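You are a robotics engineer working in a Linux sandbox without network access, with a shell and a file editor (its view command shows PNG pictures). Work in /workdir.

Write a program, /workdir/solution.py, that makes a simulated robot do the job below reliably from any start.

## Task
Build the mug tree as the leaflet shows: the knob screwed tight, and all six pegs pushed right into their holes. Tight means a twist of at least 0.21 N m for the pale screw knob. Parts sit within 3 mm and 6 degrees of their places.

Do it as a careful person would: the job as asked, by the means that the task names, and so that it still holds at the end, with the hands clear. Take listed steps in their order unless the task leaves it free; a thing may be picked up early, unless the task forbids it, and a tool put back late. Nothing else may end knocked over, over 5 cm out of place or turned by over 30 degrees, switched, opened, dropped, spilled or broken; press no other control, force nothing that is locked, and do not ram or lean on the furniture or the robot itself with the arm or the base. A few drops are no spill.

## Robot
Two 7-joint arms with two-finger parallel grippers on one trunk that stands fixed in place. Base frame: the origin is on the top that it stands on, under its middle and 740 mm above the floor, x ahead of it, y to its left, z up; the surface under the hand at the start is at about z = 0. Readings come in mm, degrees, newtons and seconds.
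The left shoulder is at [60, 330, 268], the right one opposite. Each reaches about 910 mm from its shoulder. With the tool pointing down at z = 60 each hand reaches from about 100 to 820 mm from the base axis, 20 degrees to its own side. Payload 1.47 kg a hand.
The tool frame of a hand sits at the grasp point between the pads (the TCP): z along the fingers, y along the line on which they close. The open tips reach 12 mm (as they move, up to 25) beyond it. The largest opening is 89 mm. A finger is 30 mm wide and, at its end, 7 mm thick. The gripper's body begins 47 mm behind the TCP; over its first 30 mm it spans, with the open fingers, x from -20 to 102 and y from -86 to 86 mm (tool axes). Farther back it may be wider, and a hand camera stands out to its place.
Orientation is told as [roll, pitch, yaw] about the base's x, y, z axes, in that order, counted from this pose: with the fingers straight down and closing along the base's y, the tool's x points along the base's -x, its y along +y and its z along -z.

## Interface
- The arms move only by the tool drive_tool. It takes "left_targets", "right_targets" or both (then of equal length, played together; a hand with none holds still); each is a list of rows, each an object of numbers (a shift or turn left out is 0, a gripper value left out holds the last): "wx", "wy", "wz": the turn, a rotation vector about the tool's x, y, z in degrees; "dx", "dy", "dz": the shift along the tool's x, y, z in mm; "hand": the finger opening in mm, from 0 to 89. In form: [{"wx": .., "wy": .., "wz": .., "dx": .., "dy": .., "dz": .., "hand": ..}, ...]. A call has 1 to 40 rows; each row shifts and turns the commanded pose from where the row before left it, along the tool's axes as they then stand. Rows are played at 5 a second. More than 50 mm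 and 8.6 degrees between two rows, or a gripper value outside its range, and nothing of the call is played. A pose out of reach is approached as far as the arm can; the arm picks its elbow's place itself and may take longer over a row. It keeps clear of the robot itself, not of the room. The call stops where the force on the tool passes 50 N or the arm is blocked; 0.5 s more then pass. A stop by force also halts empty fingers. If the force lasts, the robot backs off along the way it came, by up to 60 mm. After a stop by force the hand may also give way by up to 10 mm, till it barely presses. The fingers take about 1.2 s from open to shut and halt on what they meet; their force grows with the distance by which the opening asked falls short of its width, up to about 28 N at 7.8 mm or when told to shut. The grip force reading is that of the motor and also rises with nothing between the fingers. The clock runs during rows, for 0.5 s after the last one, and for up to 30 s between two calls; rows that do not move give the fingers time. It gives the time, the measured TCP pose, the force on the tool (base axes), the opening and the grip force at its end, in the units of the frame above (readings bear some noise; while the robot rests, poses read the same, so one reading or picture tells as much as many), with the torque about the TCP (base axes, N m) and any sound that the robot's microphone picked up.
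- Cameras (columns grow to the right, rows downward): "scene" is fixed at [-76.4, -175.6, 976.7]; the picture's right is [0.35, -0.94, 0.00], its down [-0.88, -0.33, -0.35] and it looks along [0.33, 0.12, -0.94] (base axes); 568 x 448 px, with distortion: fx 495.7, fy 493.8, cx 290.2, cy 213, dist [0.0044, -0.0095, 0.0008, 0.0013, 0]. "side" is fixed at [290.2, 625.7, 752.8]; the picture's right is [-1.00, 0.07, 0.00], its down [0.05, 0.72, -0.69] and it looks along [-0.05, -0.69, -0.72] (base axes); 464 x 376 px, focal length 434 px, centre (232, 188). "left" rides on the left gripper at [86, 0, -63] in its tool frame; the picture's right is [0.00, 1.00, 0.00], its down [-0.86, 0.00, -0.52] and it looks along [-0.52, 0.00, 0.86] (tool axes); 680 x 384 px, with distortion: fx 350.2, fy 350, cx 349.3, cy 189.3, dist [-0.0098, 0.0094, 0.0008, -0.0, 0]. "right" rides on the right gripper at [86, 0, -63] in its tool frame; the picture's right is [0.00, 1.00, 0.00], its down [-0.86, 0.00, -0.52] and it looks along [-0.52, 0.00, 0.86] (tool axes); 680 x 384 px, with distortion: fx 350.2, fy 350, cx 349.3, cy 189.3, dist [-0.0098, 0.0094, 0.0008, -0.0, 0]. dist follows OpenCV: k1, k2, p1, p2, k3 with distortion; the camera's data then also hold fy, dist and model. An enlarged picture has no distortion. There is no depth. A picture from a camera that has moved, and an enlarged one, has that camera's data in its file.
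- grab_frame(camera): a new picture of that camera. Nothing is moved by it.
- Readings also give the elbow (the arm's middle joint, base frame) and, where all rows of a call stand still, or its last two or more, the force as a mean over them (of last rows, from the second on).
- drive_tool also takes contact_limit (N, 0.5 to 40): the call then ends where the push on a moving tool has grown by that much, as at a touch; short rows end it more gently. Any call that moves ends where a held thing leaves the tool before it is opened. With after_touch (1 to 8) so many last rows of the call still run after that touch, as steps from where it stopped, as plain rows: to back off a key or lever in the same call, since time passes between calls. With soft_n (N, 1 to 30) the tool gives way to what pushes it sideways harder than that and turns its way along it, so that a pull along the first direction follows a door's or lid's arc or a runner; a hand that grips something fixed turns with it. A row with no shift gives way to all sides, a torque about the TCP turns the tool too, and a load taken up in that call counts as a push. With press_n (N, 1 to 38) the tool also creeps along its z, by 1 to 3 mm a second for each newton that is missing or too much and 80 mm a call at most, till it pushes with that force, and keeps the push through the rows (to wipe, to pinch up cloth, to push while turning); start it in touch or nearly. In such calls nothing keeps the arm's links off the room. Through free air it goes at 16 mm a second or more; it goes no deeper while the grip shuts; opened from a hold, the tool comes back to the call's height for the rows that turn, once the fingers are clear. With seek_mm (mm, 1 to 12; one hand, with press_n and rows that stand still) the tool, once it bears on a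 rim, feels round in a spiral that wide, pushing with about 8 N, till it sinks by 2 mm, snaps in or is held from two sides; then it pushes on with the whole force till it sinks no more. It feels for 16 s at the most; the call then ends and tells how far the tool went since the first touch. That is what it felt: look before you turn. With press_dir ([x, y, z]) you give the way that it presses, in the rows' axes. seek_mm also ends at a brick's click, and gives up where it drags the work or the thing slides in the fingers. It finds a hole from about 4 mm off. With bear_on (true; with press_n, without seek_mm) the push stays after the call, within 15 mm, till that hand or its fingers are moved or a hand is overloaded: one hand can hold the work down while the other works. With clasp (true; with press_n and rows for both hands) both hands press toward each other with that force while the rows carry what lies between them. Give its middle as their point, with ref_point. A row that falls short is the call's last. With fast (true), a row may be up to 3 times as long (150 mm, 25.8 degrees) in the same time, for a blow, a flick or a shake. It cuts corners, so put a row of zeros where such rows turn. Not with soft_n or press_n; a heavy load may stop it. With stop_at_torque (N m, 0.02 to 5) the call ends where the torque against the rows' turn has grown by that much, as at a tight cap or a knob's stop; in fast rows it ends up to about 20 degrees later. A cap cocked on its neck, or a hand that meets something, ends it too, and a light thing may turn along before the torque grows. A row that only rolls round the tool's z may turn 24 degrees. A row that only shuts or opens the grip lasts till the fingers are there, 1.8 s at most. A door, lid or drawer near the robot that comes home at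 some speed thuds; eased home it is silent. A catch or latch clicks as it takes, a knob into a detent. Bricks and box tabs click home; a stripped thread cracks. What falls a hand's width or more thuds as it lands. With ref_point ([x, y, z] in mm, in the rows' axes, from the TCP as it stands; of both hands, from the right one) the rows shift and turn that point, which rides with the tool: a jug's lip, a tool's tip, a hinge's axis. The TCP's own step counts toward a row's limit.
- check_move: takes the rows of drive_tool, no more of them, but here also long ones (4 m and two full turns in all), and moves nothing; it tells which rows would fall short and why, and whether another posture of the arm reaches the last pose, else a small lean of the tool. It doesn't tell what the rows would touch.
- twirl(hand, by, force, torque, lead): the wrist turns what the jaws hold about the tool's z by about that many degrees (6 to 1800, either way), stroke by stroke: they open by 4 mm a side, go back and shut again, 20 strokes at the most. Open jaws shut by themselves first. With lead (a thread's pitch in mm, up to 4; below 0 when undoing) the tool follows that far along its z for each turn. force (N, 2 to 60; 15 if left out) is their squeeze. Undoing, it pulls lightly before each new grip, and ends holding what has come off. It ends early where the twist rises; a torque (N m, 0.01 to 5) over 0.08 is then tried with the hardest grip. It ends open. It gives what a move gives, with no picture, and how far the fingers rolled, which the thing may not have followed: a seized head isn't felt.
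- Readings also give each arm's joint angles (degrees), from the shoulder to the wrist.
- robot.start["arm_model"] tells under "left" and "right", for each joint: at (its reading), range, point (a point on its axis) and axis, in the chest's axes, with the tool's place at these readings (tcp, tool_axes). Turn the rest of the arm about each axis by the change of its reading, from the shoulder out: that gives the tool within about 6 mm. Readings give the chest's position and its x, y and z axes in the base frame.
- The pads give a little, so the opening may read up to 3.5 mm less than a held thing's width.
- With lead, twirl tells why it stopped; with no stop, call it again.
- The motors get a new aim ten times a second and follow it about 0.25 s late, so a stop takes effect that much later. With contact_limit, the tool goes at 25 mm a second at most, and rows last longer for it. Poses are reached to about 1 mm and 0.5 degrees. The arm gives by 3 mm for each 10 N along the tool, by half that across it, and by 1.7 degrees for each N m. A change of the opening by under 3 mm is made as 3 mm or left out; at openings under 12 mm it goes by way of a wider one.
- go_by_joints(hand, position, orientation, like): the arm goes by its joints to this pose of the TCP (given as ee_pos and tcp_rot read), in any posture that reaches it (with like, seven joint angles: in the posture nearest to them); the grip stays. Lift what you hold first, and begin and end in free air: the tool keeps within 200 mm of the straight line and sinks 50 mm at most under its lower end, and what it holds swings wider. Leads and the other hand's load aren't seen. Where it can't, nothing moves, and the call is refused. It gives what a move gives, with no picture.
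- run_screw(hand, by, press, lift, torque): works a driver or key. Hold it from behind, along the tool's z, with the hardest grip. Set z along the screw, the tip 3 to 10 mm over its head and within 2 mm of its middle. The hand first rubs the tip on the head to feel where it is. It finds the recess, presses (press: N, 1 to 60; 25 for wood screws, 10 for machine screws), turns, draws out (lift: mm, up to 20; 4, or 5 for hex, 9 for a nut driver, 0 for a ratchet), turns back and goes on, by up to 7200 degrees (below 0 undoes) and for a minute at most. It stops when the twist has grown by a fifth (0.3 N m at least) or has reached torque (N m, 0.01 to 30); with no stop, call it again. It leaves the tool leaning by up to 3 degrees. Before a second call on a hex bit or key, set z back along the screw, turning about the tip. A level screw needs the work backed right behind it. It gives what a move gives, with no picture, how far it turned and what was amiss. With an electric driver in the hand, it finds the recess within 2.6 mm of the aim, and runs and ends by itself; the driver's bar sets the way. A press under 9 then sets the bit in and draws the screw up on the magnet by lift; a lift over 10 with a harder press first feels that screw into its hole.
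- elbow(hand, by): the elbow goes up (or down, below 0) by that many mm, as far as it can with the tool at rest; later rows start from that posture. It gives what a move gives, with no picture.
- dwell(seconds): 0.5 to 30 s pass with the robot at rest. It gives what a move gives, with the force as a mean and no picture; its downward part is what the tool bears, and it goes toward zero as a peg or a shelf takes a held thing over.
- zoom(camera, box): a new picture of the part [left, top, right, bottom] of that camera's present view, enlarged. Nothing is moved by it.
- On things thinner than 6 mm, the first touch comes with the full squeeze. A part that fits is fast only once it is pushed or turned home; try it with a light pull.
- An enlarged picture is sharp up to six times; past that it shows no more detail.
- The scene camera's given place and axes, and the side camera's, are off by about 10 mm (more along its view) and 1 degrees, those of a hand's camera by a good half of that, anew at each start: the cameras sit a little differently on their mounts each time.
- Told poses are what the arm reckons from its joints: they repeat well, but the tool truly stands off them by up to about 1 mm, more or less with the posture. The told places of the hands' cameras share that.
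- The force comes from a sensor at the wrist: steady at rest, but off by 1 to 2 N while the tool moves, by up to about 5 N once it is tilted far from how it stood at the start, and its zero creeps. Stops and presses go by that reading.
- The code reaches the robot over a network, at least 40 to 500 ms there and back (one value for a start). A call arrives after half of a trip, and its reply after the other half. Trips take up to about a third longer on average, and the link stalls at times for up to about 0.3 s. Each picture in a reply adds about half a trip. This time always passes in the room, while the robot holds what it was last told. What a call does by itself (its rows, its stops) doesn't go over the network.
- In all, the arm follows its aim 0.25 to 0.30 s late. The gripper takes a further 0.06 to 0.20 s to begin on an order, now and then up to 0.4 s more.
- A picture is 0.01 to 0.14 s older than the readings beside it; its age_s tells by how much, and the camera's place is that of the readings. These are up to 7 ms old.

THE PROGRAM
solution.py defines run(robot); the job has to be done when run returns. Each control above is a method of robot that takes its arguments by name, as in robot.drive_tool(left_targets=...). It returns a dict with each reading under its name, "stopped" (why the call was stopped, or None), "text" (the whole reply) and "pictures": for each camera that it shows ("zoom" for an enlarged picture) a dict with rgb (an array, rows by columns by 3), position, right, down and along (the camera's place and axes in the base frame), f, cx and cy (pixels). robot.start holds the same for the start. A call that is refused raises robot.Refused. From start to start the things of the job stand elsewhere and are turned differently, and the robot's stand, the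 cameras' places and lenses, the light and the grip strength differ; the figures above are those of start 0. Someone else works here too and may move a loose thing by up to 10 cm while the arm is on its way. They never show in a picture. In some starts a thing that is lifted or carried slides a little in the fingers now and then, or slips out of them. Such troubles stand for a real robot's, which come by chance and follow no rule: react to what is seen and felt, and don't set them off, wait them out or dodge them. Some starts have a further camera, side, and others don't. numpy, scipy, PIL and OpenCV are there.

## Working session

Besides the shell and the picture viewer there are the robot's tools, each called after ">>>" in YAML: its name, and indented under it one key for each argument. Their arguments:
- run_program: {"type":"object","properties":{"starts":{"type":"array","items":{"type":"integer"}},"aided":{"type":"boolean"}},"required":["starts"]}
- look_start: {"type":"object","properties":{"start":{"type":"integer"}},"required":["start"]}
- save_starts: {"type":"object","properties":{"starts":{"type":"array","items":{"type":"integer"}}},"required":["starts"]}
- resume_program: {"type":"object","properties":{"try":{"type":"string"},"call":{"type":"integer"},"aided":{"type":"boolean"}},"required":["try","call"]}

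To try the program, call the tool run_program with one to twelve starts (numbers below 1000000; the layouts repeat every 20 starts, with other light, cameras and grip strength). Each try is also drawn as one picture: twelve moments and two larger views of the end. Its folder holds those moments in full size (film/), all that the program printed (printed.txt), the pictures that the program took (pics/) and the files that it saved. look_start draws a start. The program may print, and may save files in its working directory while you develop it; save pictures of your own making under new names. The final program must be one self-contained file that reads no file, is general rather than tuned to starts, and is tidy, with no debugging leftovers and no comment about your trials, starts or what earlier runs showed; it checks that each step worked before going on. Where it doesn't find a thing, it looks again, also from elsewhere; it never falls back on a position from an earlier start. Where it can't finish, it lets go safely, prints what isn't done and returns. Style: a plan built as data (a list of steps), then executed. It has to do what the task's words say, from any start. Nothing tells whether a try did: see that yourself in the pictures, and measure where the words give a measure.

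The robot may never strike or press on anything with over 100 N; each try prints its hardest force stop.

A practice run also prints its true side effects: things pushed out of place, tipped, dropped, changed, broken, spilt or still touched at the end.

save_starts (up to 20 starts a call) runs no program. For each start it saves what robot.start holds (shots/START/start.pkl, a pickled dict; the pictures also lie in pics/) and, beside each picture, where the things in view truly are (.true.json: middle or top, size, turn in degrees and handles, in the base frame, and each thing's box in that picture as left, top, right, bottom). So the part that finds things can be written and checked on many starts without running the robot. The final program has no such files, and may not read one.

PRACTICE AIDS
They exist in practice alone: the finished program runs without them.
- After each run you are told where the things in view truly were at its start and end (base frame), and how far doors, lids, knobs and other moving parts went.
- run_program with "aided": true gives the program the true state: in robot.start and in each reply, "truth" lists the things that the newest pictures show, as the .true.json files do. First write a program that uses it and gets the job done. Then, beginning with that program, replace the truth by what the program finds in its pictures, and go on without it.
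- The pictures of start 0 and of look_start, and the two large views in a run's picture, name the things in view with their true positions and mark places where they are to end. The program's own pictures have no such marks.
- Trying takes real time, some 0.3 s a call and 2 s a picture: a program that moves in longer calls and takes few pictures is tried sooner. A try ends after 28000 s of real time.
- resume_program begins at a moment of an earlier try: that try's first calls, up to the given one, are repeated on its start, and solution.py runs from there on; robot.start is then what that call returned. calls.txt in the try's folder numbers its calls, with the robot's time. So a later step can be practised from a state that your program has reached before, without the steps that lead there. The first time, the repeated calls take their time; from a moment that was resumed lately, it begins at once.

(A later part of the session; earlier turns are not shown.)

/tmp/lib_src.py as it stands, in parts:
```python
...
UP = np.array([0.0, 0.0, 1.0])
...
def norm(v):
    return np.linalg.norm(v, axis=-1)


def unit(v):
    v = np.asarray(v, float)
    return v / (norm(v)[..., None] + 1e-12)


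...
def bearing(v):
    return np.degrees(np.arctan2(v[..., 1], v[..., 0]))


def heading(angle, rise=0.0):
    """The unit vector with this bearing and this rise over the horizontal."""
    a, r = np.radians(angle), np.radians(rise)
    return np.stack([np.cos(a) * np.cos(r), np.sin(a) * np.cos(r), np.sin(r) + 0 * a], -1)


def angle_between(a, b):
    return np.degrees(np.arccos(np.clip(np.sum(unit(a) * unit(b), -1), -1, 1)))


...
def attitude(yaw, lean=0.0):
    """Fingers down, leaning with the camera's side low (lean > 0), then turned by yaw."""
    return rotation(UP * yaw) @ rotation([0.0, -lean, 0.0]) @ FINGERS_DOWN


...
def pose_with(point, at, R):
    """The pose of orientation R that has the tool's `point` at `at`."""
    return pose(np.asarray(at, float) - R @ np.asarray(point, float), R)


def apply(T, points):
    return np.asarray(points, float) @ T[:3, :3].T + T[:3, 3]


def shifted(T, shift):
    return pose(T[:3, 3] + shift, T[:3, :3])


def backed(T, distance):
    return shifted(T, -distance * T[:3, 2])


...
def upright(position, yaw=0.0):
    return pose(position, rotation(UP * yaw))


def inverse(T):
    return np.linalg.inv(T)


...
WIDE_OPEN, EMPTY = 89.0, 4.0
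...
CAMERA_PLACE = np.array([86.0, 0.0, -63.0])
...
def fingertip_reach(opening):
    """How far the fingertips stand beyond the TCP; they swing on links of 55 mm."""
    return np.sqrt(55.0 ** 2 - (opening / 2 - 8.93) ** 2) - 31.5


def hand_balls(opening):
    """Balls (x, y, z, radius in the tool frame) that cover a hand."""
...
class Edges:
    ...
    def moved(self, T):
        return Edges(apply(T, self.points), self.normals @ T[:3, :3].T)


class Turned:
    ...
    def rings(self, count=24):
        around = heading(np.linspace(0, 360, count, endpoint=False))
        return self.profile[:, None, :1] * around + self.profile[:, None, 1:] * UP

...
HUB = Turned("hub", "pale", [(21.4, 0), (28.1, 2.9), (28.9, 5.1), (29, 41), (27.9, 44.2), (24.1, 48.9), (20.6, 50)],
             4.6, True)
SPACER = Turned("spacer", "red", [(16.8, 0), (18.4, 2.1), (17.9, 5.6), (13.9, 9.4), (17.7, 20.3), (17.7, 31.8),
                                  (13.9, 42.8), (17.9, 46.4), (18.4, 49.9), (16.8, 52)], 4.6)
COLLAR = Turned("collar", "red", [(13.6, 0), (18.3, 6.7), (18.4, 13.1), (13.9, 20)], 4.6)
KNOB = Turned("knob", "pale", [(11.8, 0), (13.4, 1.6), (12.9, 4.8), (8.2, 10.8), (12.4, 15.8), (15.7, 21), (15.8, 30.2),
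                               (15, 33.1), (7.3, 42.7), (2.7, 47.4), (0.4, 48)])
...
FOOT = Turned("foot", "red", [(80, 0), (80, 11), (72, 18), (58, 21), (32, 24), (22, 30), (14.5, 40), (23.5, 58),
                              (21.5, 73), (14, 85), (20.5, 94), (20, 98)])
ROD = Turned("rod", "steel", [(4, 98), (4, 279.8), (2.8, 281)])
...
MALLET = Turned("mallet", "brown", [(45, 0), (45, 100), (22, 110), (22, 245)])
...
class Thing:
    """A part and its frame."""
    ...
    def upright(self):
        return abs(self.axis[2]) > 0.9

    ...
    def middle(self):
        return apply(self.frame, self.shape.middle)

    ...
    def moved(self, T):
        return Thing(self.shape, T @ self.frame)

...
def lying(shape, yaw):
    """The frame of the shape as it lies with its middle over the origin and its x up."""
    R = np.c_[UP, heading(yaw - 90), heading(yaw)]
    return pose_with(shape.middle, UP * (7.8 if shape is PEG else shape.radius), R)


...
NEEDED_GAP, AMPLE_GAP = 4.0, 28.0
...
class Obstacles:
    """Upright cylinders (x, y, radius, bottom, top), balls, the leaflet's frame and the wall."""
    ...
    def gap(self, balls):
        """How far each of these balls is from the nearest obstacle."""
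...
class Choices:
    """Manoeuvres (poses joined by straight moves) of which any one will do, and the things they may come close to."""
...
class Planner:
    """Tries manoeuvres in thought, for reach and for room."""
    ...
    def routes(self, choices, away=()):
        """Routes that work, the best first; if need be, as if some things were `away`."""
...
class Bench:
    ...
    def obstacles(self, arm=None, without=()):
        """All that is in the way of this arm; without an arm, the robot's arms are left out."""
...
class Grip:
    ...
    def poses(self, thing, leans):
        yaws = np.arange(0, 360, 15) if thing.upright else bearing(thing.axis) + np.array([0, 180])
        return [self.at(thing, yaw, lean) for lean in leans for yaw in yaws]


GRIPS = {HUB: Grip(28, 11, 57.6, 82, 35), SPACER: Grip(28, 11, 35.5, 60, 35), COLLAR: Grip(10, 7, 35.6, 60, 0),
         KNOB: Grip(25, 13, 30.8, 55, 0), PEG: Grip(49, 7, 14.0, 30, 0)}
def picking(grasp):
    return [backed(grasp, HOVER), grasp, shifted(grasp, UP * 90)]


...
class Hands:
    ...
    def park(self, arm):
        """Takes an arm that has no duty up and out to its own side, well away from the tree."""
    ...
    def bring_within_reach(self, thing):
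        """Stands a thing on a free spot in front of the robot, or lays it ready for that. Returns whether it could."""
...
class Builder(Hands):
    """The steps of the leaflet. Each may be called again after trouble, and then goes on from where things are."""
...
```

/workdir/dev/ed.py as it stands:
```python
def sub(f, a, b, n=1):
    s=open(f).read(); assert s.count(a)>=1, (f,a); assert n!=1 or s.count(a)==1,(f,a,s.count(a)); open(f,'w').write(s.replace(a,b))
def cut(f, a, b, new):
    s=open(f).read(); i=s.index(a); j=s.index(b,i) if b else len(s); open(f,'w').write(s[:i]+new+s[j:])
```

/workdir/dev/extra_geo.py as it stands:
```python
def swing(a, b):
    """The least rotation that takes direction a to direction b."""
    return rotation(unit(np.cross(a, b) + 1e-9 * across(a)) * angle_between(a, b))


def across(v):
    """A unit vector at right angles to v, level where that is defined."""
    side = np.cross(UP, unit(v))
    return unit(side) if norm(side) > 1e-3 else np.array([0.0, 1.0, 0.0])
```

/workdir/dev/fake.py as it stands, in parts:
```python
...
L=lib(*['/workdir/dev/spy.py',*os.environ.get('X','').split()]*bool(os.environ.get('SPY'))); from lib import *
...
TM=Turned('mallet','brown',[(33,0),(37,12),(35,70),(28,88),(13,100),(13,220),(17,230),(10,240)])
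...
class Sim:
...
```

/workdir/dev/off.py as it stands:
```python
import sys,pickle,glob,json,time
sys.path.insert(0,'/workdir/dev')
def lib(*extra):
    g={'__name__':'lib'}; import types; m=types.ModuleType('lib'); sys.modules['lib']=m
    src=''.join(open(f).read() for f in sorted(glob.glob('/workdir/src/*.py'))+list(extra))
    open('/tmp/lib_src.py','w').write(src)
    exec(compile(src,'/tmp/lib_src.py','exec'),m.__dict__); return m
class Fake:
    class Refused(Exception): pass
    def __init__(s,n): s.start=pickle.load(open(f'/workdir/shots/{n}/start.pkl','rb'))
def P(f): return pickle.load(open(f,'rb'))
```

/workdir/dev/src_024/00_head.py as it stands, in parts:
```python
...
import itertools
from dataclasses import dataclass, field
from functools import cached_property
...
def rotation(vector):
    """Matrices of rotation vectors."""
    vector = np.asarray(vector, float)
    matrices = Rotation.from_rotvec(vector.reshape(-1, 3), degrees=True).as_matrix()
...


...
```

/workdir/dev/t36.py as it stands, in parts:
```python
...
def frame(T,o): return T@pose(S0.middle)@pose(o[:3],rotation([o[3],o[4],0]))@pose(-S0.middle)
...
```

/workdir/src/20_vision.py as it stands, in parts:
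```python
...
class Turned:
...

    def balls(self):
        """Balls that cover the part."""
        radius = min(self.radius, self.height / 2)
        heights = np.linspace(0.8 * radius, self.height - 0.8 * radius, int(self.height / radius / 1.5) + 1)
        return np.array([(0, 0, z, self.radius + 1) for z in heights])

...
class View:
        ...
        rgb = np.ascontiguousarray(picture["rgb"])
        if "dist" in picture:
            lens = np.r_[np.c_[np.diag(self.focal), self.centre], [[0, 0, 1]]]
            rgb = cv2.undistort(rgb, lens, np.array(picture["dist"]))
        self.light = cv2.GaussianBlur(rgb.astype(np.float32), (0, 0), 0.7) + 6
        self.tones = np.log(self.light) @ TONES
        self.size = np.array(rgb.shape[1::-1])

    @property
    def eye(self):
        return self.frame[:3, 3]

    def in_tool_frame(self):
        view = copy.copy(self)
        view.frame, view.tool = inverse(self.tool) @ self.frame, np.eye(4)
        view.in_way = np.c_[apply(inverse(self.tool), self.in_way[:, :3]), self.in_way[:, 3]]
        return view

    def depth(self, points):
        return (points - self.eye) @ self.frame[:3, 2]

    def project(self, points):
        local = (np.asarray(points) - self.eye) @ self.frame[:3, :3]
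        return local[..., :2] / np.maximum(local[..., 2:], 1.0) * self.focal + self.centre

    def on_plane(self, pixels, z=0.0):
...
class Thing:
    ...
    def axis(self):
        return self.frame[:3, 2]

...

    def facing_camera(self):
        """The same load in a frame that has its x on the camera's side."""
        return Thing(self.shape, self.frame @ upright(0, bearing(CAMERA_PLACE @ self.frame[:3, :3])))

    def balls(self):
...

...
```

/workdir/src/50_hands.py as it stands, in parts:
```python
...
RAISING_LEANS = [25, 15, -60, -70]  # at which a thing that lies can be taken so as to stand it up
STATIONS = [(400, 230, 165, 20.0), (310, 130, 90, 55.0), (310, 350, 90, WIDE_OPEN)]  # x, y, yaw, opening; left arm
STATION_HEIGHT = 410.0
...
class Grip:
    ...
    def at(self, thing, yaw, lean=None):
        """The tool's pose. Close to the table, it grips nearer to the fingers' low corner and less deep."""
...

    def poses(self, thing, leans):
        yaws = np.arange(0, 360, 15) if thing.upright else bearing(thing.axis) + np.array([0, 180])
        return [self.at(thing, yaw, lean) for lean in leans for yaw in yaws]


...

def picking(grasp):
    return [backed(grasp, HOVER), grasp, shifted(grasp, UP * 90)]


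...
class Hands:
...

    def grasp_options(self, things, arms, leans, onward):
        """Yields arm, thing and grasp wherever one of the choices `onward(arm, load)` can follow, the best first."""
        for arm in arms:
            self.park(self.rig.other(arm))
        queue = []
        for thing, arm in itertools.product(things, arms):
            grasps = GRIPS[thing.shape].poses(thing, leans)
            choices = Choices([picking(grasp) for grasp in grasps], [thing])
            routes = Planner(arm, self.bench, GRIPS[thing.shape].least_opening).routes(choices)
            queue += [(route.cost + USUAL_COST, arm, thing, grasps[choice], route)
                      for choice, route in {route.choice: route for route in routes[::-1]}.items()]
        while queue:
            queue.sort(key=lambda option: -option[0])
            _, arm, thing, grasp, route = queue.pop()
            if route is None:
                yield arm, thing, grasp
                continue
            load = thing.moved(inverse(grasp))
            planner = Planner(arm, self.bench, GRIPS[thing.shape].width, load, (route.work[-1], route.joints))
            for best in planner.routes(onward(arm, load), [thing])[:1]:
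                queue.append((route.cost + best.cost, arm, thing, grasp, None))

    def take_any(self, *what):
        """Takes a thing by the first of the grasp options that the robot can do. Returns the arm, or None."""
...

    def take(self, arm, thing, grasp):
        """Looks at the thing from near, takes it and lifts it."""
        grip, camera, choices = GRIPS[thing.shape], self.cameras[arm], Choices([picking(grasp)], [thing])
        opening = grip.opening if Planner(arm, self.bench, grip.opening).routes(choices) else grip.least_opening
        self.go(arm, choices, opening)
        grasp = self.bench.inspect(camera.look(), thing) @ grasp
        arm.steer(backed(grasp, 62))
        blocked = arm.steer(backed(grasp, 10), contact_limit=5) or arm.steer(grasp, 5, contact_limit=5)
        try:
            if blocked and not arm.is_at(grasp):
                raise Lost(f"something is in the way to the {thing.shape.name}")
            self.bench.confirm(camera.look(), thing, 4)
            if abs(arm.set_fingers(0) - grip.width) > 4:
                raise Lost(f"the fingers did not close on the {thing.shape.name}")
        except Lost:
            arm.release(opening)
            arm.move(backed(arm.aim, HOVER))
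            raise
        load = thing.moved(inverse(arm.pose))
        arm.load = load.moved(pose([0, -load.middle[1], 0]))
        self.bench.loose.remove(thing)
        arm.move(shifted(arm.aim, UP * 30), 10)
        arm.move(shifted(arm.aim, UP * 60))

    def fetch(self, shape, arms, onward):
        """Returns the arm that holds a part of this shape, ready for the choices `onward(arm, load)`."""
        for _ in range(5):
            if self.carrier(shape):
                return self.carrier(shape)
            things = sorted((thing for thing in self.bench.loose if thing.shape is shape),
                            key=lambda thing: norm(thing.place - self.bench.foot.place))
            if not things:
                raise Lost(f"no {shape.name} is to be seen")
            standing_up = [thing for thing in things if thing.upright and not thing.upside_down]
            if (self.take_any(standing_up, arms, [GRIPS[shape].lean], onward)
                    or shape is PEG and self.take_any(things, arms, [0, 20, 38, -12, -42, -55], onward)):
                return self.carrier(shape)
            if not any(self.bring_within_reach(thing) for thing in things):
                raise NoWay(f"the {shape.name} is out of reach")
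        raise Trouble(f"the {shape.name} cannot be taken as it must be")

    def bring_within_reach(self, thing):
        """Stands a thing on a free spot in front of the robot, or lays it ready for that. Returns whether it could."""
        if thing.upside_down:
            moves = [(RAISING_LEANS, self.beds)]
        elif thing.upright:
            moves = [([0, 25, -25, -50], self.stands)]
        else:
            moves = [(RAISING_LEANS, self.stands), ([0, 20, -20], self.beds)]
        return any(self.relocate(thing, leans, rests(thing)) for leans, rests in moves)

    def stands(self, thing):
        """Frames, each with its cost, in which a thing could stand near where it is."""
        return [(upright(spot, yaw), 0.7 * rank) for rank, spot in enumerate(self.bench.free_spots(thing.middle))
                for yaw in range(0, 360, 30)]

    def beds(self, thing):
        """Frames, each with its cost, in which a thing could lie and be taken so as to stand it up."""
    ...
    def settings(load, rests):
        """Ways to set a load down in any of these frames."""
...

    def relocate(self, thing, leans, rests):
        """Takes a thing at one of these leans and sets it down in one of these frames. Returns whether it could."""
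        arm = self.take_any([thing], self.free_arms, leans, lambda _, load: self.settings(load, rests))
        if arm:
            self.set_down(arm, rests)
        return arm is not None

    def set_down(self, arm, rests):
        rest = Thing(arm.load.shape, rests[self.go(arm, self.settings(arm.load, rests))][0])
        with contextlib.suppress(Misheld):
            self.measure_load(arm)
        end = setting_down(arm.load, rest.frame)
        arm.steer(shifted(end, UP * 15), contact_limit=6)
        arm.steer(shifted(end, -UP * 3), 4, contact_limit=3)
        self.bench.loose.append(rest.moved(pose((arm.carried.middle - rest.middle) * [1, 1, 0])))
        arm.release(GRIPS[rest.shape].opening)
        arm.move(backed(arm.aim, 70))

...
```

View /workdir/dev/m.png

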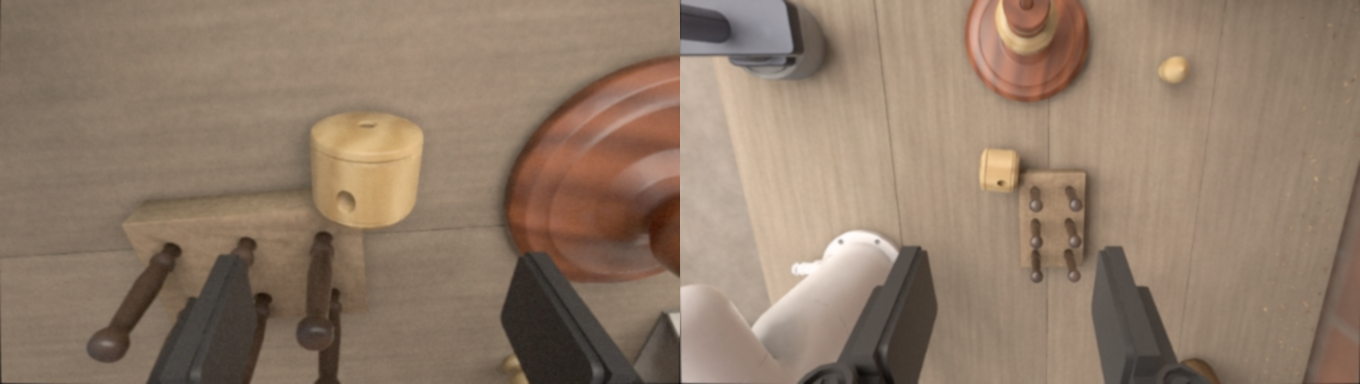

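```bash
cd /workdir && cat > dev/t51.py <<'EOF'
# coverage of the rescue of dropped parts (planner only): t51.py first last
import sys,os; sys.path.insert(0,'/workdir/dev')
from fake import *
def setup(n):
    s=Sim(n); L.find_wall=lambda v:s.wall; b=Builder(s); B=b.bench; B.leaflet,B.wall=s.leaflet,s.wall
    B.foot,B.rod=Thing(FOOT,s.foot.frame.copy()),Thing(ROD,s.foot.frame.copy()); B.sockets=list(s.sockets)
    B.loose=[Thing(t.shape,t.frame.copy()) for t in s.things if t.shape is not TM]; B.bystanders=[Thing(MALLET,t.frame) for t in s.things if t.shape is TM]
    for a in b.rig.arms: b.park(a)
    return s,b
def touching(s,B,t):
    pts=apply(t.frame,t.shape.rings().reshape(-1,3)); out=[]
    S=np.array(s.sockets); c=S.mean(0); u=unit(min((p-S[0] for p in S[1:]),key=norm)); R=np.c_[u,np.cross(UP,u)]
    half=np.abs((S-c)@R).max(0)+24
    if ((np.abs((pts-c)@R)<half).all(1)&(pts[:,2]<28)).any(): return 'block'
    if ((norm((pts-B.foot.place)[:,:2])<80)&(pts[:,2]<13)).any(): return 'foot'
    for o in B.loose+B.bystanders:
        if o is not t and (norm((pts-o.middle)[:,:2])<(37 if o.shape is MALLET else o.shape.radius)).any(): return o.shape.name
    q=np.c_[pts,np.zeros(len(pts))]+[0,0,20,0]
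    if Obstacles([(0,0,54,0,115),(60,330,60,0,200),(60,-330,60,0,200)]).gap(q).min()<0: return 'robot'
    if Obstacles(leaflet=B.leaflet,wall=(UP*0,999)).gap(q-[0,0,15,0]).min()<-4: return 'leaflet'
    if B.wall is not None and (pts@B.wall[0]>B.wall[1]).any(): return 'wall'
res=[]
for k in (map(int,sys.argv[2:]) if sys.argv[1]=='-' else range(int(sys.argv[1]),int(sys.argv[2]))):
    rng=np.random.default_rng(k); s,b=setup(k%20); B=b.bench; shape=[HUB,SPACER,HUB,COLLAR,HUB,SPACER,KNOB][k%7]
    t=[x for x in B.loose if x.shape is shape][0]; p0=t.middle*[1,1,0]
    while True:
        p=p0+(B.foot.place-p0)*rng.uniform(0,.9)+heading(rng.uniform(0,360))*rng.uniform(0,50); way=rng.uniform(0,360); yaw=way+90+180*rng.integers(2)+rng.normal(0,25)
        t.frame=shifted(lying(shape,yaw),p)
        if touching(s,B,t): continue
        what=None
        for step in range(int(rng.exponential(200)/2)):
            t.frame=shifted(t.frame,heading(way)*2); what=touching(s,B,t)
            if what: t.frame=shifted(t.frame,-heading(way)*2); break
        if t.middle[0]>-60 and abs(t.middle[1])<580 and t.middle[0]<700: break
    got=[]
    def take(arm,thing,grasp,*a): got.append((arm.side,angle_between(grasp[:3,2],-UP).round(),angle_between(grasp[:3,1],thing.axis).round())); arm.load=thing.moved(inverse(grasp))
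    b.take=take; b.set_down=lambda *a:None; t0=time.process_time()
    ok=b.bring_within_reach(t); res.append(ok)
    print(k,shape.name,t.middle[:2].round(),'axis %.0f'%bearing(t.axis),what,'OK' if ok else 'FAIL',[(a,float(x),float(y)) for a,x,y in got],'%.0fs'%(time.process_time()-t0))
print('rate',np.mean(res))
EOF
(timeout 560 python3 dev/t51.py 0 50 > /tmp/c0.txt 2>&1 &  timeout 560 python3 dev/t51.py 50 100 > /tmp/c1.txt 2>&1; wait); cat /tmp/c0.txt /tmp/c1.txt | cut -c1-120
```

```text
0 hub [348.  41.] axis 159 None FAIL [] 7s
1 spacer [555.  96.] axis 83 leaflet FAIL [] 6s
2 hub [268. 121.] axis 171 None OK [('left', 20.0, 90.0)] 11s
3 collar [111.  73.] axis -66 None FAIL [] 7s
4 hub [315. 185.] axis 112 foot FAIL [] 7s
5 spacer [553. 141.] axis 97 None FAIL [] 7s
6 knob [ 351. -328.] axis 170 None OK [('right', 20.0, 90.0)] 13s
7 hub [194. 485.] axis -89 None OK [('left', 20.0, 90.0)] 10s
8 spacer [445. 147.] axis -171 foot FAIL [] 7s
9 hub [199. 111.] axis 68 hub OK [('left', 0.0, 90.0)] 9s
10 collar [406. 107.] axis 35 foot FAIL [] 7s
11 hub [238. 246.] axis 87 None OK [('right', 0.0, 90.0)] 9s
12 spacer [211. 185.] axis -56 hub FAIL [] 7s
13 knob [621.  71.] axis 95 leaflet FAIL [] 7s
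14 hub [250. 372.] axis 41 None OK [('left', 15.0, 90.0)] 1s
15 spacer [302. 100.] axis -114 foot FAIL [] 6s
16 hub [269.  46.] axis -81 foot FAIL [] 7s
17 collar [322.  21.] axis -43 None OK [('left', 25.0, 90.0)] 2s
18 hub [362. 328.] axis -37 None OK [('left', 15.0, 90.0)] 1s
19 spacer [527. 217.] axis 75 leaflet FAIL [] 7s
20 knob [ 359. -134.] axis -94 None OK [('right', 60.0, 90.0)] 5s
21 hub [ 145. -207.] axis 168 None OK [('right', 20.0, 90.0)] 8s
22 spacer [201. 138.] axis -75 foot OK [('left', 0.0, 90.0)] 8s
23 hub [ 210. -128.] axis 87 None OK [('right', 15.0, 90.0)] 4s
24 collar [-33. 224.] axis -93 None OK [('left', 15.0, 90.0)] 1s
25 hub [191. 550.] axis -114 None OK [('left', 20.0, 90.0)] 9s
26 spacer [366.  -7.] axis 156 foot FAIL [] 7s
27 knob [515. 140.] axis -122 None OK [('left', 60.0, 90.0)] 2s
28 hub [361. 203.] axis 87 None OK [('left', 60.0, 90.0)] 1s
29 spacer [238. 523.] axis -0 None OK [('left', 25.0, 90.0)] 2s
30 hub [257. 284.] axis 2 spacer FAIL [] 7s
31 collar [  2. 283.] axis 63 robot FAIL [] 6s
32 hub [223. 184.] axis -19 spacer OK [('right', 60.0, 90.0)] 1s
33 spacer [410. 401.] axis 27 None OK [('left', 25.0, 90.0)] 2s
34 knob [ 163. -399.] axis -41 None OK [('right', 25.0, 90.0)] 1s
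35 hub [251.  -5.] axis 71 foot FAIL [] 7s
36 spacer [107. 251.] axis 59 None FAIL [] 7s
37 hub [537.  27.] axis -84 leaflet FAIL [] 7s
38 collar [314. 195.] axis -20 foot FAIL [] 7s
39 hub [237. 202.] axis 29 None OK [('right', 25.0, 90.0)] 2s
40 spacer [252.  69.] axis 178 foot FAIL [] 7s
41 knob [ 392. -119.] axis 32 foot FAIL [] 7s
42 hub [ 338. -120.] axis -14 block FAIL [] 7s
43 spacer [119. 166.] axis -101 None OK [('left', 15.0, 90.0)] 1s
44 hub [483. 208.] axis -87 None OK [('left', 25.0, 90.0)] 2s
45 collar [235. 168.] axis -151 None OK [('right', 25.0, 90.0)] 4s
46 hub [ 215. -174.] axis -29 None OK [('right', 25.0, 90.0)] 2s
47 spacer [498. 321.] axis -25 leaflet FAIL [] 8s
48 knob [ 386. -116.] axis 135 block FAIL [] 7s
49 hub [86. 22.] axis 137 robot FAIL [] 8s
rate 0.5
50 spacer [239. 320.] axis 152 hub FAIL [] 7s
51 hub [262. 159.] axis -146 foot OK [('left', 20.0, 90.0)] 10s
52 collar [524. -93.] axis -117 None OK [('left', 25.0, 90.0)] 4s
53 hub [550. 301.] axis 79 hub FAIL [] 7s
54 spacer [221.  -6.] axis 150 block FAIL [] 7s
55 knob [467. -18.] axis 147 None OK [('right', 20.0, 90.0)] 13s
56 hub [199. 111.] axis 44 None OK [('right', 15.0, 90.0)] 4s
57 spacer [254.  80.] axis 142 hub FAIL [] 7s
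58 hub [291. 365.] axis -21 None OK [('left', 25.0, 90.0)] 2s
59 collar [327.  99.] axis -149 None OK [('left', 15.0, 90.0)] 4s
60 hub [413.  67.] axis -67 leaflet FAIL [] 6s
61 spacer [398.  60.] axis -43 foot FAIL [] 7s
62 knob [249. 190.] axis -174 spacer FAIL [] 8s
63 hub [ 546. -139.] axis 110 None OK [('right', 15.0, 90.0)] 4s
64 spacer [663. -15.] axis 74 None OK [('left', 25.0, 90.0)] 2s
65 hub [420. 368.] axis -47 None OK [('left', 25.0, 90.0)] 3s
66 collar [ 632. -290.] axis 64 None OK [('right', 15.0, 90.0)] 3s
67 hub [287. 456.] axis 38 None OK [('left', 25.0, 90.0)] 2s
68 spacer [511. 373.] axis -13 leaflet FAIL [] 7s
69 knob [ 275. -160.] axis -12 block FAIL [] 7s
70 hub [329. 437.] axis 1 None OK [('left', 25.0, 90.0)] 2s
71 spacer [302. -80.] axis 151 knob FAIL [] 7s
72 hub [227. 194.] axis -143 spacer FAIL [] 7s
73 collar [471. 340.] axis -87 hub FAIL [] 7s
74 hub [508. 101.] axis -175 leaflet FAIL [] 7s
75 spacer [210.  44.] axis 157 hub FAIL [] 7s
76 knob [423. -20.] axis -161 None OK [('right', 25.0, 90.0)] 5s
77 hub [331.  -4.] axis 68 foot OK [('right', 25.0, 90.0)] 2s
78 spacer [103.  58.] axis -14 hub FAIL [] 7s
79 hub [228.  72.] axis -43 foot FAIL [] 7s
80 collar [  26. -201.] axis 122 None FAIL [] 7s
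81 hub [153. -34.] axis -49 None OK [('right', 60.0, 90.0)] 4s
82 spacer [224. 247.] axis 137 hub FAIL [] 7s
83 knob [456.  43.] axis -130 leaflet FAIL [] 7s
84 hub [339. 165.] axis 61 hub FAIL [] 7s
85 spacer [237. 208.] axis -88 None OK [('left', 15.0, 90.0)] 2s
86 hub [ 278. -168.] axis 117 foot FAIL [] 7s
87 collar [296. 379.] axis 178 None FAIL [] 7s
88 hub [254.  82.] axis 1 None OK [('right', 20.0, 90.0)] 10s
89 spacer [333.  96.] axis -75 None OK [('left', 25.0, 90.0)] 2s
90 knob [449.   4.] axis 61 foot FAIL [] 6s
91 hub [269. 232.] axis 10 None OK [('left', 25.0, 90.0)] 2s
92 spacer [208. 121.] axis 58 None OK [('left', 0.0, 90.0)] 9s
93 hub [534. 443.] axis -40 None OK [('left', 15.0, 90.0)] 2s
94 collar [335. -20.] axis 103 None OK [('right', 0.0, 90.0)] 10s
95 hub [65. 53.] axis -119 robot FAIL [] 7s
96 spacer [273. 194.] axis 11 None OK [('left', 15.0, 90.0)] 3s
97 knob [ 427. -211.] axis 4 None FAIL [] 7s
98 hub [275. 322.] axis -140 None OK [('left', 20.0, 90.0)] 9s
99 spacer [200.  66.] axis -58 foot OK [('left', 0.0, 90.0)] 10s
rate 0.5
```

```bash
cd /workdir && cat > dev/t52.py <<'EOF'
# static + route feasibility of families of rescue grasps
import sys,os; sys.path.insert(0,'/workdir/dev')
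src=open('/workdir/dev/t51.py').read(); head,tail=src.split("    got=[]\n"); 
exec(head+'''
    g=GRIPS[shape]; out=[]
    def ok(grasps,opening):
        ob=B.obstacles(None,[t]); hb=hand_balls(opening)
        gs=[G for G in grasps if ob.gap(np.c_[apply(G,hb[:,:3]),hb[:,3]]).min()>=NEEDED_GAP]
        return int(any(Planner(a,B,opening).routes(Choices([picking(G) for G in gs[::len(gs)//40+1]],[t])) for a in b.rig.arms)),len(gs)
    def screw(sl,ro): return t.frame@upright(UP*sl,ro)@inverse(t.frame)
    base=g.poses(t,[0,20,-20,-40])
    out.append(ok([screw(sl,0)@G for G in base for sl in (0,-12,12)],g.least_opening))
    out.append(ok([screw(sl,ro)@backed(G,g.depth-4) for G in base for sl in (0,-12,12) for ro in (0,-15,15,-30,30,-45,45)],g.least_opening))
    ends=[pose_with([x,0,fingertip_reach(shape.height)-d],t.middle,attitude(bearing(t.axis)+y,le)) for y in (90,270) for le in (0,20,-20,-40) for x in (0,-10,10) for d in (5,-0.35*shape.radius)]
    out.append(ok(ends,shape.height+9))
    tops=[pose_with([0,0,fingertip_reach(0)],t.middle+UP*shape.radius,attitude(bearing(t.axis)+y,le)) for y in (0,90,180,270) for le in (0,20,-20)]
    out.append(ok(tops,0))
    print(k,shape.name,what,out); res.append([o[0] for o in out])
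r=np.array(res); print(len(r),'each',r.sum(0),'A|B',(r[:,0]|r[:,1]).sum(),'A|C',(r[:,0]|r[:,2]).sum(),'A|B|C',r[:,:3].max(1).sum())
''')
EOF
F0=$(grep FAIL /tmp/c0.txt | cut -d' ' -f1); F1=$(grep FAIL /tmp/c1.txt | cut -d' ' -f1); (timeout 560 python3 dev/t52.py - $F0 > /tmp/d0.txt 2>&1 &  timeout 560 python3 dev/t52.py - $F1 > /tmp/d1.txt 2>&1; wait); cat /tmp/d0.txt /tmp/d1.txt | cut -c1-120
```

```text
0 hub None [(0, 0), (1, 32), (1, 25), (1, 10)]
1 spacer leaflet [(0, 0), (0, 0), (1, 9), (1, 8)]
3 collar None [(1, 11), (1, 38), (1, 17), (1, 7)]
4 hub foot [(0, 0), (1, 39), (1, 18), (1, 9)]
5 spacer None [(0, 0), (0, 0), (1, 14), (1, 9)]
8 spacer foot [(1, 3), (1, 19), (1, 11), (1, 12)]
10 collar foot [(1, 4), (1, 16), (0, 0), (1, 9)]
12 spacer hub [(1, 5), (1, 20), (1, 12), (1, 12)]
13 knob leaflet [(0, 0), (1, 4), (0, 0), (1, 6)]
15 spacer foot [(0, 0), (1, 8), (1, 15), (1, 10)]
16 hub foot [(0, 0), (1, 44), (1, 23), (1, 10)]
19 spacer leaflet [(0, 0), (0, 0), (1, 8), (1, 8)]
26 spacer foot [(0, 0), (1, 3), (1, 15), (1, 9)]
30 hub spacer [(0, 0), (0, 0), (1, 48), (1, 12)]
31 collar robot [(0, 24), (0, 83), (0, 46), (0, 12)]
35 hub foot [(0, 0), (1, 46), (1, 25), (1, 9)]
36 spacer None [(0, 24), (1, 84), (0, 46), (0, 12)]
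37 hub leaflet [(0, 0), (1, 4), (1, 22), (1, 10)]
38 collar foot [(0, 0), (0, 0), (1, 14), (1, 9)]
40 spacer foot [(0, 0), (0, 0), (1, 18), (1, 9)]
41 knob foot [(0, 0), (0, 0), (1, 13), (1, 9)]
42 hub block [(0, 0), (1, 18), (1, 19), (1, 11)]
47 spacer leaflet [(1, 5), (1, 18), (1, 9), (1, 11)]
48 knob block [(0, 0), (0, 0), (1, 1), (1, 2)]
49 hub robot [(0, 0), (0, 0), (1, 10), (0, 0)]
25 each [ 5 15 21 22] A|B 15 A|C 22 A|B|C 24
50 spacer hub [(0, 0), (0, 0), (1, 38), (1, 8)]
53 hub hub [(0, 0), (1, 4), (1, 40), (1, 12)]
54 spacer block [(0, 0), (0, 0), (1, 14), (1, 5)]
57 spacer hub [(0, 0), (1, 2), (1, 8), (1, 12)]
60 hub leaflet [(0, 0), (1, 5), (1, 14), (1, 9)]
61 spacer foot [(0, 0), (0, 0), (1, 13), (1, 9)]
62 knob spacer [(0, 0), (0, 0), (0, 1), (0, 0)]
68 spacer leaflet [(1, 6), (1, 25), (0, 0), (1, 10)]
69 knob block [(0, 0), (0, 0), (1, 7), (1, 4)]
71 spacer knob [(1, 5), (1, 20), (1, 16), (1, 10)]
72 hub spacer [(0, 0), (0, 0), (1, 48), (1, 12)]
73 collar hub [(0, 0), (0, 0), (1, 24), (1, 8)]
74 hub leaflet [(0, 0), (1, 28), (1, 17), (1, 9)]
75 spacer hub [(0, 0), (0, 0), (1, 38), (1, 6)]
78 spacer hub [(0, 0), (0, 2), (1, 10), (1, 5)]
79 hub foot [(0, 1), (1, 51), (1, 32), (1, 12)]
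80 collar None [(1, 21), (1, 75), (1, 46), (1, 12)]
82 spacer hub [(1, 4), (1, 12), (1, 12), (1, 12)]
83 knob leaflet [(1, 3), (1, 9), (0, 0), (1, 1)]
84 hub hub [(0, 0), (0, 0), (1, 29), (1, 12)]
86 hub foot [(0, 0), (1, 45), (1, 23), (1, 9)]
87 collar None [(0, 0), (1, 3), (1, 18), (1, 9)]
90 knob foot [(0, 0), (0, 0), (1, 13), (1, 9)]
95 hub robot [(1, 2), (1, 16), (0, 0), (0, 0)]
97 knob None [(1, 3), (1, 23), (1, 21), (1, 10)]
25 each [ 7 14 21 23] A|B 14 A|C 24 A|B|C 24
```

```bash
cd /workdir && cp -r src dev/src_025 && python3 - <<'EOF'
import sys; sys.path.insert(0,'dev')
from ed import *
sub('src/00_head.py',"from dataclasses import dataclass, field","from dataclasses import dataclass, field, replace")
f='src/20_vision.py'
cut(f,"    def facing_camera(self):","    def balls(self):\n        balls = self.shape",'''    @property
    def held_by_ends(self):
        return abs(self.axis[1]) > 0.7

    def facing_camera(self):
        """The same load in a frame that has its x on the camera's side, or on the wrist's if it is held by its ends."""
        way = -UP if self.held_by_ends else CAMERA_PLACE
        return Thing(self.shape, self.frame @ upright(0, bearing(way @ self.frame[:3, :3])))

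''')
f='src/50_hands.py'
cut(f,"    def poses(self, thing, leans):","\nGRIPS =","")
sub(f,'''def picking(grasp):''','''def grip_on(thing, grasp):
    grip, length = GRIPS[thing.shape], thing.shape.height
    return replace(grip, width=length, opening=length + 20) if thing.moved(inverse(grasp)).held_by_ends else grip


def leaning(*leans):
    """A style of grasping, which gives the tool's poses for a thing: the usual grip, at these leans."""
    def grasps(thing):
        yaws = np.arange(0, 360, 15) if thing.upright else bearing(thing.axis) + np.array([0, 180])
        return [GRIPS[thing.shape].at(thing, yaw, lean) for lean in leans for yaw in yaws]

    return grasps


def by_ends(thing):
    """Grasps of a thing that lies with its side against something: deep or, as far as its ends are flat, shallow."""
    length, depths = thing.shape.height, (5, 5 - 0.7 * thing.shape.profile[-1, 0])
    styles = itertools.product((90, 270), CRAMPED_LEANS, (0, -10, 10), depths) if length < WIDE_OPEN - 20 else ()
    return [pose_with([aside, 0, fingertip_reach(length) - depth], thing.middle, attitude(bearing(thing.axis) + turn, lean))
            for turn, lean, aside, depth in styles]


def askew(thing):
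    """Grasps across a thing that lies with little room: shallow, off its middle, and rolled about its axis."""
    reach, yaw = fingertip_reach(GRIPS[thing.shape].width) - 4, bearing(thing.axis)
    styles = itertools.product((0, 180), CRAMPED_LEANS, (0, -12, 12), (0, -20, 20, -40, 40))
    return [pose_with([aside, 0, reach], thing.middle, rotation(thing.axis * roll) @ attitude(yaw + turn, lean))
            for turn, lean, aside, roll in styles]


def picking(grasp):''')
sub(f,"STATIONS =","CRAMPED_LEANS = [0, 20, -20, -40]\nSTATIONS =")
sub(f,"def grasp_options(self, things, arms, leans, onward):","def grasp_options(self, things, arms, style, onward):")
sub(f,'''            grasps = GRIPS[thing.shape].poses(thing, leans)
            choices = Choices([picking(grasp) for grasp in grasps], [thing])
            routes = Planner(arm, self.bench, GRIPS[thing.shape].least_opening).routes(choices)
''','''            grasps = style(thing)
            choices = Choices([picking(grasp) for grasp in grasps], [thing])
            routes = Planner(arm, self.bench, grip_on(thing, grasps[0]).least_opening).routes(choices) if grasps else []
''')
sub(f,"planner = Planner(arm, self.bench, GRIPS[thing.shape].width, load,","planner = Planner(arm, self.bench, grip_on(thing, grasp).width, load,")
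sub(f,"grip, camera, choices = GRIPS[thing.shape], self.cameras[arm]","grip, camera, choices = grip_on(thing, grasp), self.cameras[arm]")
sub(f,"[GRIPS[shape].lean], onward)","leaning(GRIPS[shape].lean), onward)")
sub(f,"[0, 20, 38, -12, -42, -55], onward)","leaning(0, 20, 38, -12, -42, -55), onward)")
cut(f,"        if thing.upside_down:\n            moves","    def stands(self",'''        if thing.upside_down:
            return self.relocate(thing, self.beds(thing), leaning(*RAISING_LEANS))
        if thing.upright:
            return self.relocate(thing, self.stands(thing), leaning(0, 25, -25, -50))
        return (self.relocate(thing, self.stands(thing), leaning(*RAISING_LEANS))
                or self.relocate(thing, self.beds(thing), leaning(0, 20, -20), by_ends, askew))

''')
cut(f,"    def relocate(self","    def set_down(self",'''    def relocate(self, thing, rests, *styles):
        """Takes a thing in the first style that works and sets it down in one of these frames. Returns whether it could."""
        for style in styles:
            arm = self.take_any([thing], self.free_arms, style, lambda _, load: self.settings(load, rests))
            if arm:
                self.set_down(arm, rests)
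                return True
        return False

''')
EOF
sed -n 8,36p src/50_hands.py; awk 'length>125{print FILENAME": "FNR}' src/*.py
F0=$(grep FAIL /tmp/c0.txt | cut -d' ' -f1); F1=$(grep FAIL /tmp/c1.txt | cut -d' ' -f1); (timeout 560 python3 dev/t51.py - $F0 > /tmp/d0.txt 2>&1 &  timeout 560 python3 dev/t51.py - $F1 > /tmp/d1.txt 2>&1; wait); cat /tmp/d0.txt /tmp/d1.txt | cut -c1-120
```

```text
STATIONS = [(400, 230, 165, 20.0), (310, 130, 90, 55.0), (310, 350, 90, WIDE_OPEN)]  # x, y, yaw, opening; left arm
STATION_HEIGHT = 410.0
PARKING_PLACES = [(x, y, STATION_HEIGHT) for x, y in ((320, 430), (300, 360), (220, 520), (140, 570))]


@dataclass
class Grip:
    """How a part is taken: where on its axis, how far the fingertips go past that point, and at what lean."""
    height: float
    depth: float
    width: float
    opening: float
    lean: float

    @property
    def least_opening(self):
        return self.width + 9

    def at(self, thing, yaw, lean=None):
        """The tool's pose. Close to the table, it grips nearer to the fingers' low corner and less deep."""
        lean = self.lean if lean is None else lean
        point = apply(thing.frame, UP * self.height)
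        room = (point[2] if thing.upright else thing.shape.radius) - 2.5
        sin, cos = abs(np.sin(np.radians(lean))), np.cos(np.radians(lean))
        aside = np.clip(15 - (room - 6 * cos) / (sin + 1e-6), 0, 11) if lean else 0.0
        depth = min(self.depth, (room - (15 - aside) * sin) / cos)
        return pose_with([aside * np.sign(lean), 0, fingertip_reach(self.width) - depth], point, attitude(yaw, lean))


0 hub [348.  41.] axis 159 None OK [('left', 40.0, 0.0)] 9s
1 spacer [555.  96.] axis 83 leaflet OK [('right', 20.0, 0.0)] 13s
3 collar [111.  73.] axis -66 None OK [('left', 40.0, 180.0)] 9s
4 hub [315. 185.] axis 112 foot OK [('left', 20.0, 0.0)] 9s
5 spacer [553. 141.] axis 97 None OK [('left', 20.0, 0.0)] 11s
8 spacer [445. 147.] axis -171 foot OK [('left', 40.0, 0.0)] 12s
10 collar [406. 107.] axis 35 foot OK [('right', 20.0, 90.0)] 13s
12 spacer [211. 185.] axis -56 hub OK [('right', 0.0, 0.0)] 11s
13 knob [621.  71.] axis 95 leaflet FAIL [] 10s
15 spacer [302. 100.] axis -114 foot OK [('right', 20.0, 180.0)] 13s
16 hub [269.  46.] axis -81 foot OK [('right', 20.0, 180.0)] 9s
19 spacer [527. 217.] axis 75 leaflet OK [('left', 20.0, 180.0)] 11s
26 spacer [366.  -7.] axis 156 foot OK [('left', 40.0, 0.0)] 13s
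30 hub [257. 284.] axis 2 spacer OK [('left', 40.0, 180.0)] 9s
31 collar [  2. 283.] axis 63 robot FAIL [] 10s
35 hub [251.  -5.] axis 71 foot OK [('right', 20.0, 0.0)] 9s
36 spacer [107. 251.] axis 59 None OK [('left', 28.0, 90.0)] 10s
37 hub [537.  27.] axis -84 leaflet OK [('left', 20.0, 180.0)] 10s
38 collar [314. 195.] axis -20 foot OK [('left', 20.0, 180.0)] 9s
40 spacer [252.  69.] axis 178 foot OK [('right', 20.0, 180.0)] 10s
41 knob [ 392. -119.] axis 32 foot OK [('right', 20.0, 0.0)] 15s
42 hub [ 338. -120.] axis -14 block OK [('left', 40.0, 180.0)] 9s
47 spacer [498. 321.] axis -25 leaflet OK [('left', 40.0, 0.0)] 13s
48 knob [ 386. -116.] axis 135 block FAIL [] 11s
49 hub [86. 22.] axis 137 robot OK [('left', 40.0, 0.0)] 9s
rate 0.88
50 spacer [239. 320.] axis 152 hub OK [('left', 20.0, 0.0)] 12s
53 hub [550. 301.] axis 79 hub OK [('left', 20.0, 180.0)] 9s
54 spacer [221.  -6.] axis 150 block OK [('left', 0.0, 180.0)] 14s
57 spacer [254.  80.] axis 142 hub OK [('left', 0.0, 0.0)] 15s
60 hub [413.  67.] axis -67 leaflet OK [('left', 0.0, 180.0)] 9s
61 spacer [398.  60.] axis -43 foot OK [('left', 20.0, 180.0)] 12s
62 knob [249. 190.] axis -174 spacer FAIL [] 11s
68 spacer [511. 373.] axis -13 leaflet OK [('left', 44.0, 90.0)] 17s
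69 knob [ 275. -160.] axis -12 block OK [('right', 20.0, 0.0)] 14s
71 spacer [302. -80.] axis 151 knob OK [('right', 20.0, 180.0)] 13s
72 hub [227. 194.] axis -143 spacer OK [('left', 20.0, 0.0)] 8s
73 collar [471. 340.] axis -87 hub OK [('left', 0.0, 0.0)] 9s
74 hub [508. 101.] axis -175 leaflet OK [('left', 20.0, 180.0)] 9s
75 spacer [210.  44.] axis 157 hub OK [('left', 20.0, 0.0)] 21s
78 spacer [103.  58.] axis -14 hub OK [('right', 0.0, 0.0)] 9s
79 hub [228.  72.] axis -43 foot OK [('left', 40.0, 180.0)] 10s
80 collar [  26. -201.] axis 122 None OK [('right', 40.0, 0.0)] 10s
82 spacer [224. 247.] axis 137 hub OK [('right', 20.0, 180.0)] 12s
83 knob [456.  43.] axis -130 leaflet OK [('left', 0.0, 90.0)] 13s
84 hub [339. 165.] axis 61 hub OK [('left', 20.0, 180.0)] 8s
86 hub [ 278. -168.] axis 117 foot OK [('left', 0.0, 0.0)] 9s
87 collar [296. 379.] axis 178 None OK [('left', 20.0, 180.0)] 9s
90 knob [449.   4.] axis 61 foot OK [('right', 0.0, 180.0)] 16s
95 hub [65. 53.] axis -119 robot OK [('right', 28.0, 90.0)] 12s
97 knob [ 427. -211.] axis 4 None OK [('right', 0.0, 0.0)] 15s
rate 0.96
```

```bash
cd /workdir && ls && wc -l src/*.py && ls dev runs | head -150
```

```text
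__pycache__
dev
pics
runs
shots
solution.py
src
start0
   122 src/00_head.py
   300 src/10_arm.py
   485 src/20_vision.py
   229 src/25_find.py
   149 src/30_room.py
   241 src/40_bench.py
   313 src/50_hands.py
   459 src/60_tree.py
    42 src/70_plan.py
  2340 total
dev:
a.png
b.png
ba0.py
base.py
build.sh
col.py
comp.py
ed.py
extra_geo.py
fake.py
fall.sh
fcal.py
fcal2.py
fcal3.py
jcal.py
kin.py
layouts.png
lg.sh
lying.py
m.png
m1.png
mont.py
mounts.pkl
off.py
prof.py
reach.py
rect.py
refit.py
sab.py
sab2.py
scenes0.png
scenes1.png
spy.py
spy2.py
src_022
src_024
src_025
summ.py
summ.txt
t21.py
t23.py
t24.py
t25.py
t26.py
t27.py
t28.py
t30.py
t31.py
t32.py
t33.py
t34.py
t35.py
t36.py
t37.py
t40.py
t41.py
t42.py
t43.py
t44.py
t45.py
t46.py
t47.py
t48.py
t49.py
t50.py
t51.py
t52.py
tcal.py
vf.py
vt.py
why.py
x1.py
x10.py
x2.py
x3.py
x4.py
x5.py
x6.py
x7.py
x8.py
x9.py
x_common.py

runs:
002_start0
003_start0
004_start0
005_start0
006_start1
007_start1
008_start1
009_start1
010_start20
010_start24
010_start26
010_start31
010_start33
010_start34
011_start1
012_start1
013_start1
013_start12
014_start1
014_start12
015_start1
015_start2
015_start3
015_start5
016_start1
016_start12
016_start2
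016_start3
017_start1
017_start12
017_start2
017_start3
018_start10
018_start15
018_start5
018_start8
019_start10
019_start28
019_start5
019_start8
020_start41
020_start44
020_start53
021_start60
021_start67
021_start71
021_start73
022_start86
022_start87
022_start89
022_start94
022_start96
022_start97
022_start98
022_start99
023_start0
023_start1
023_start2
023_start20
024_start102
024_start104
024_start105
024_start106
024_start107
024_start108
```

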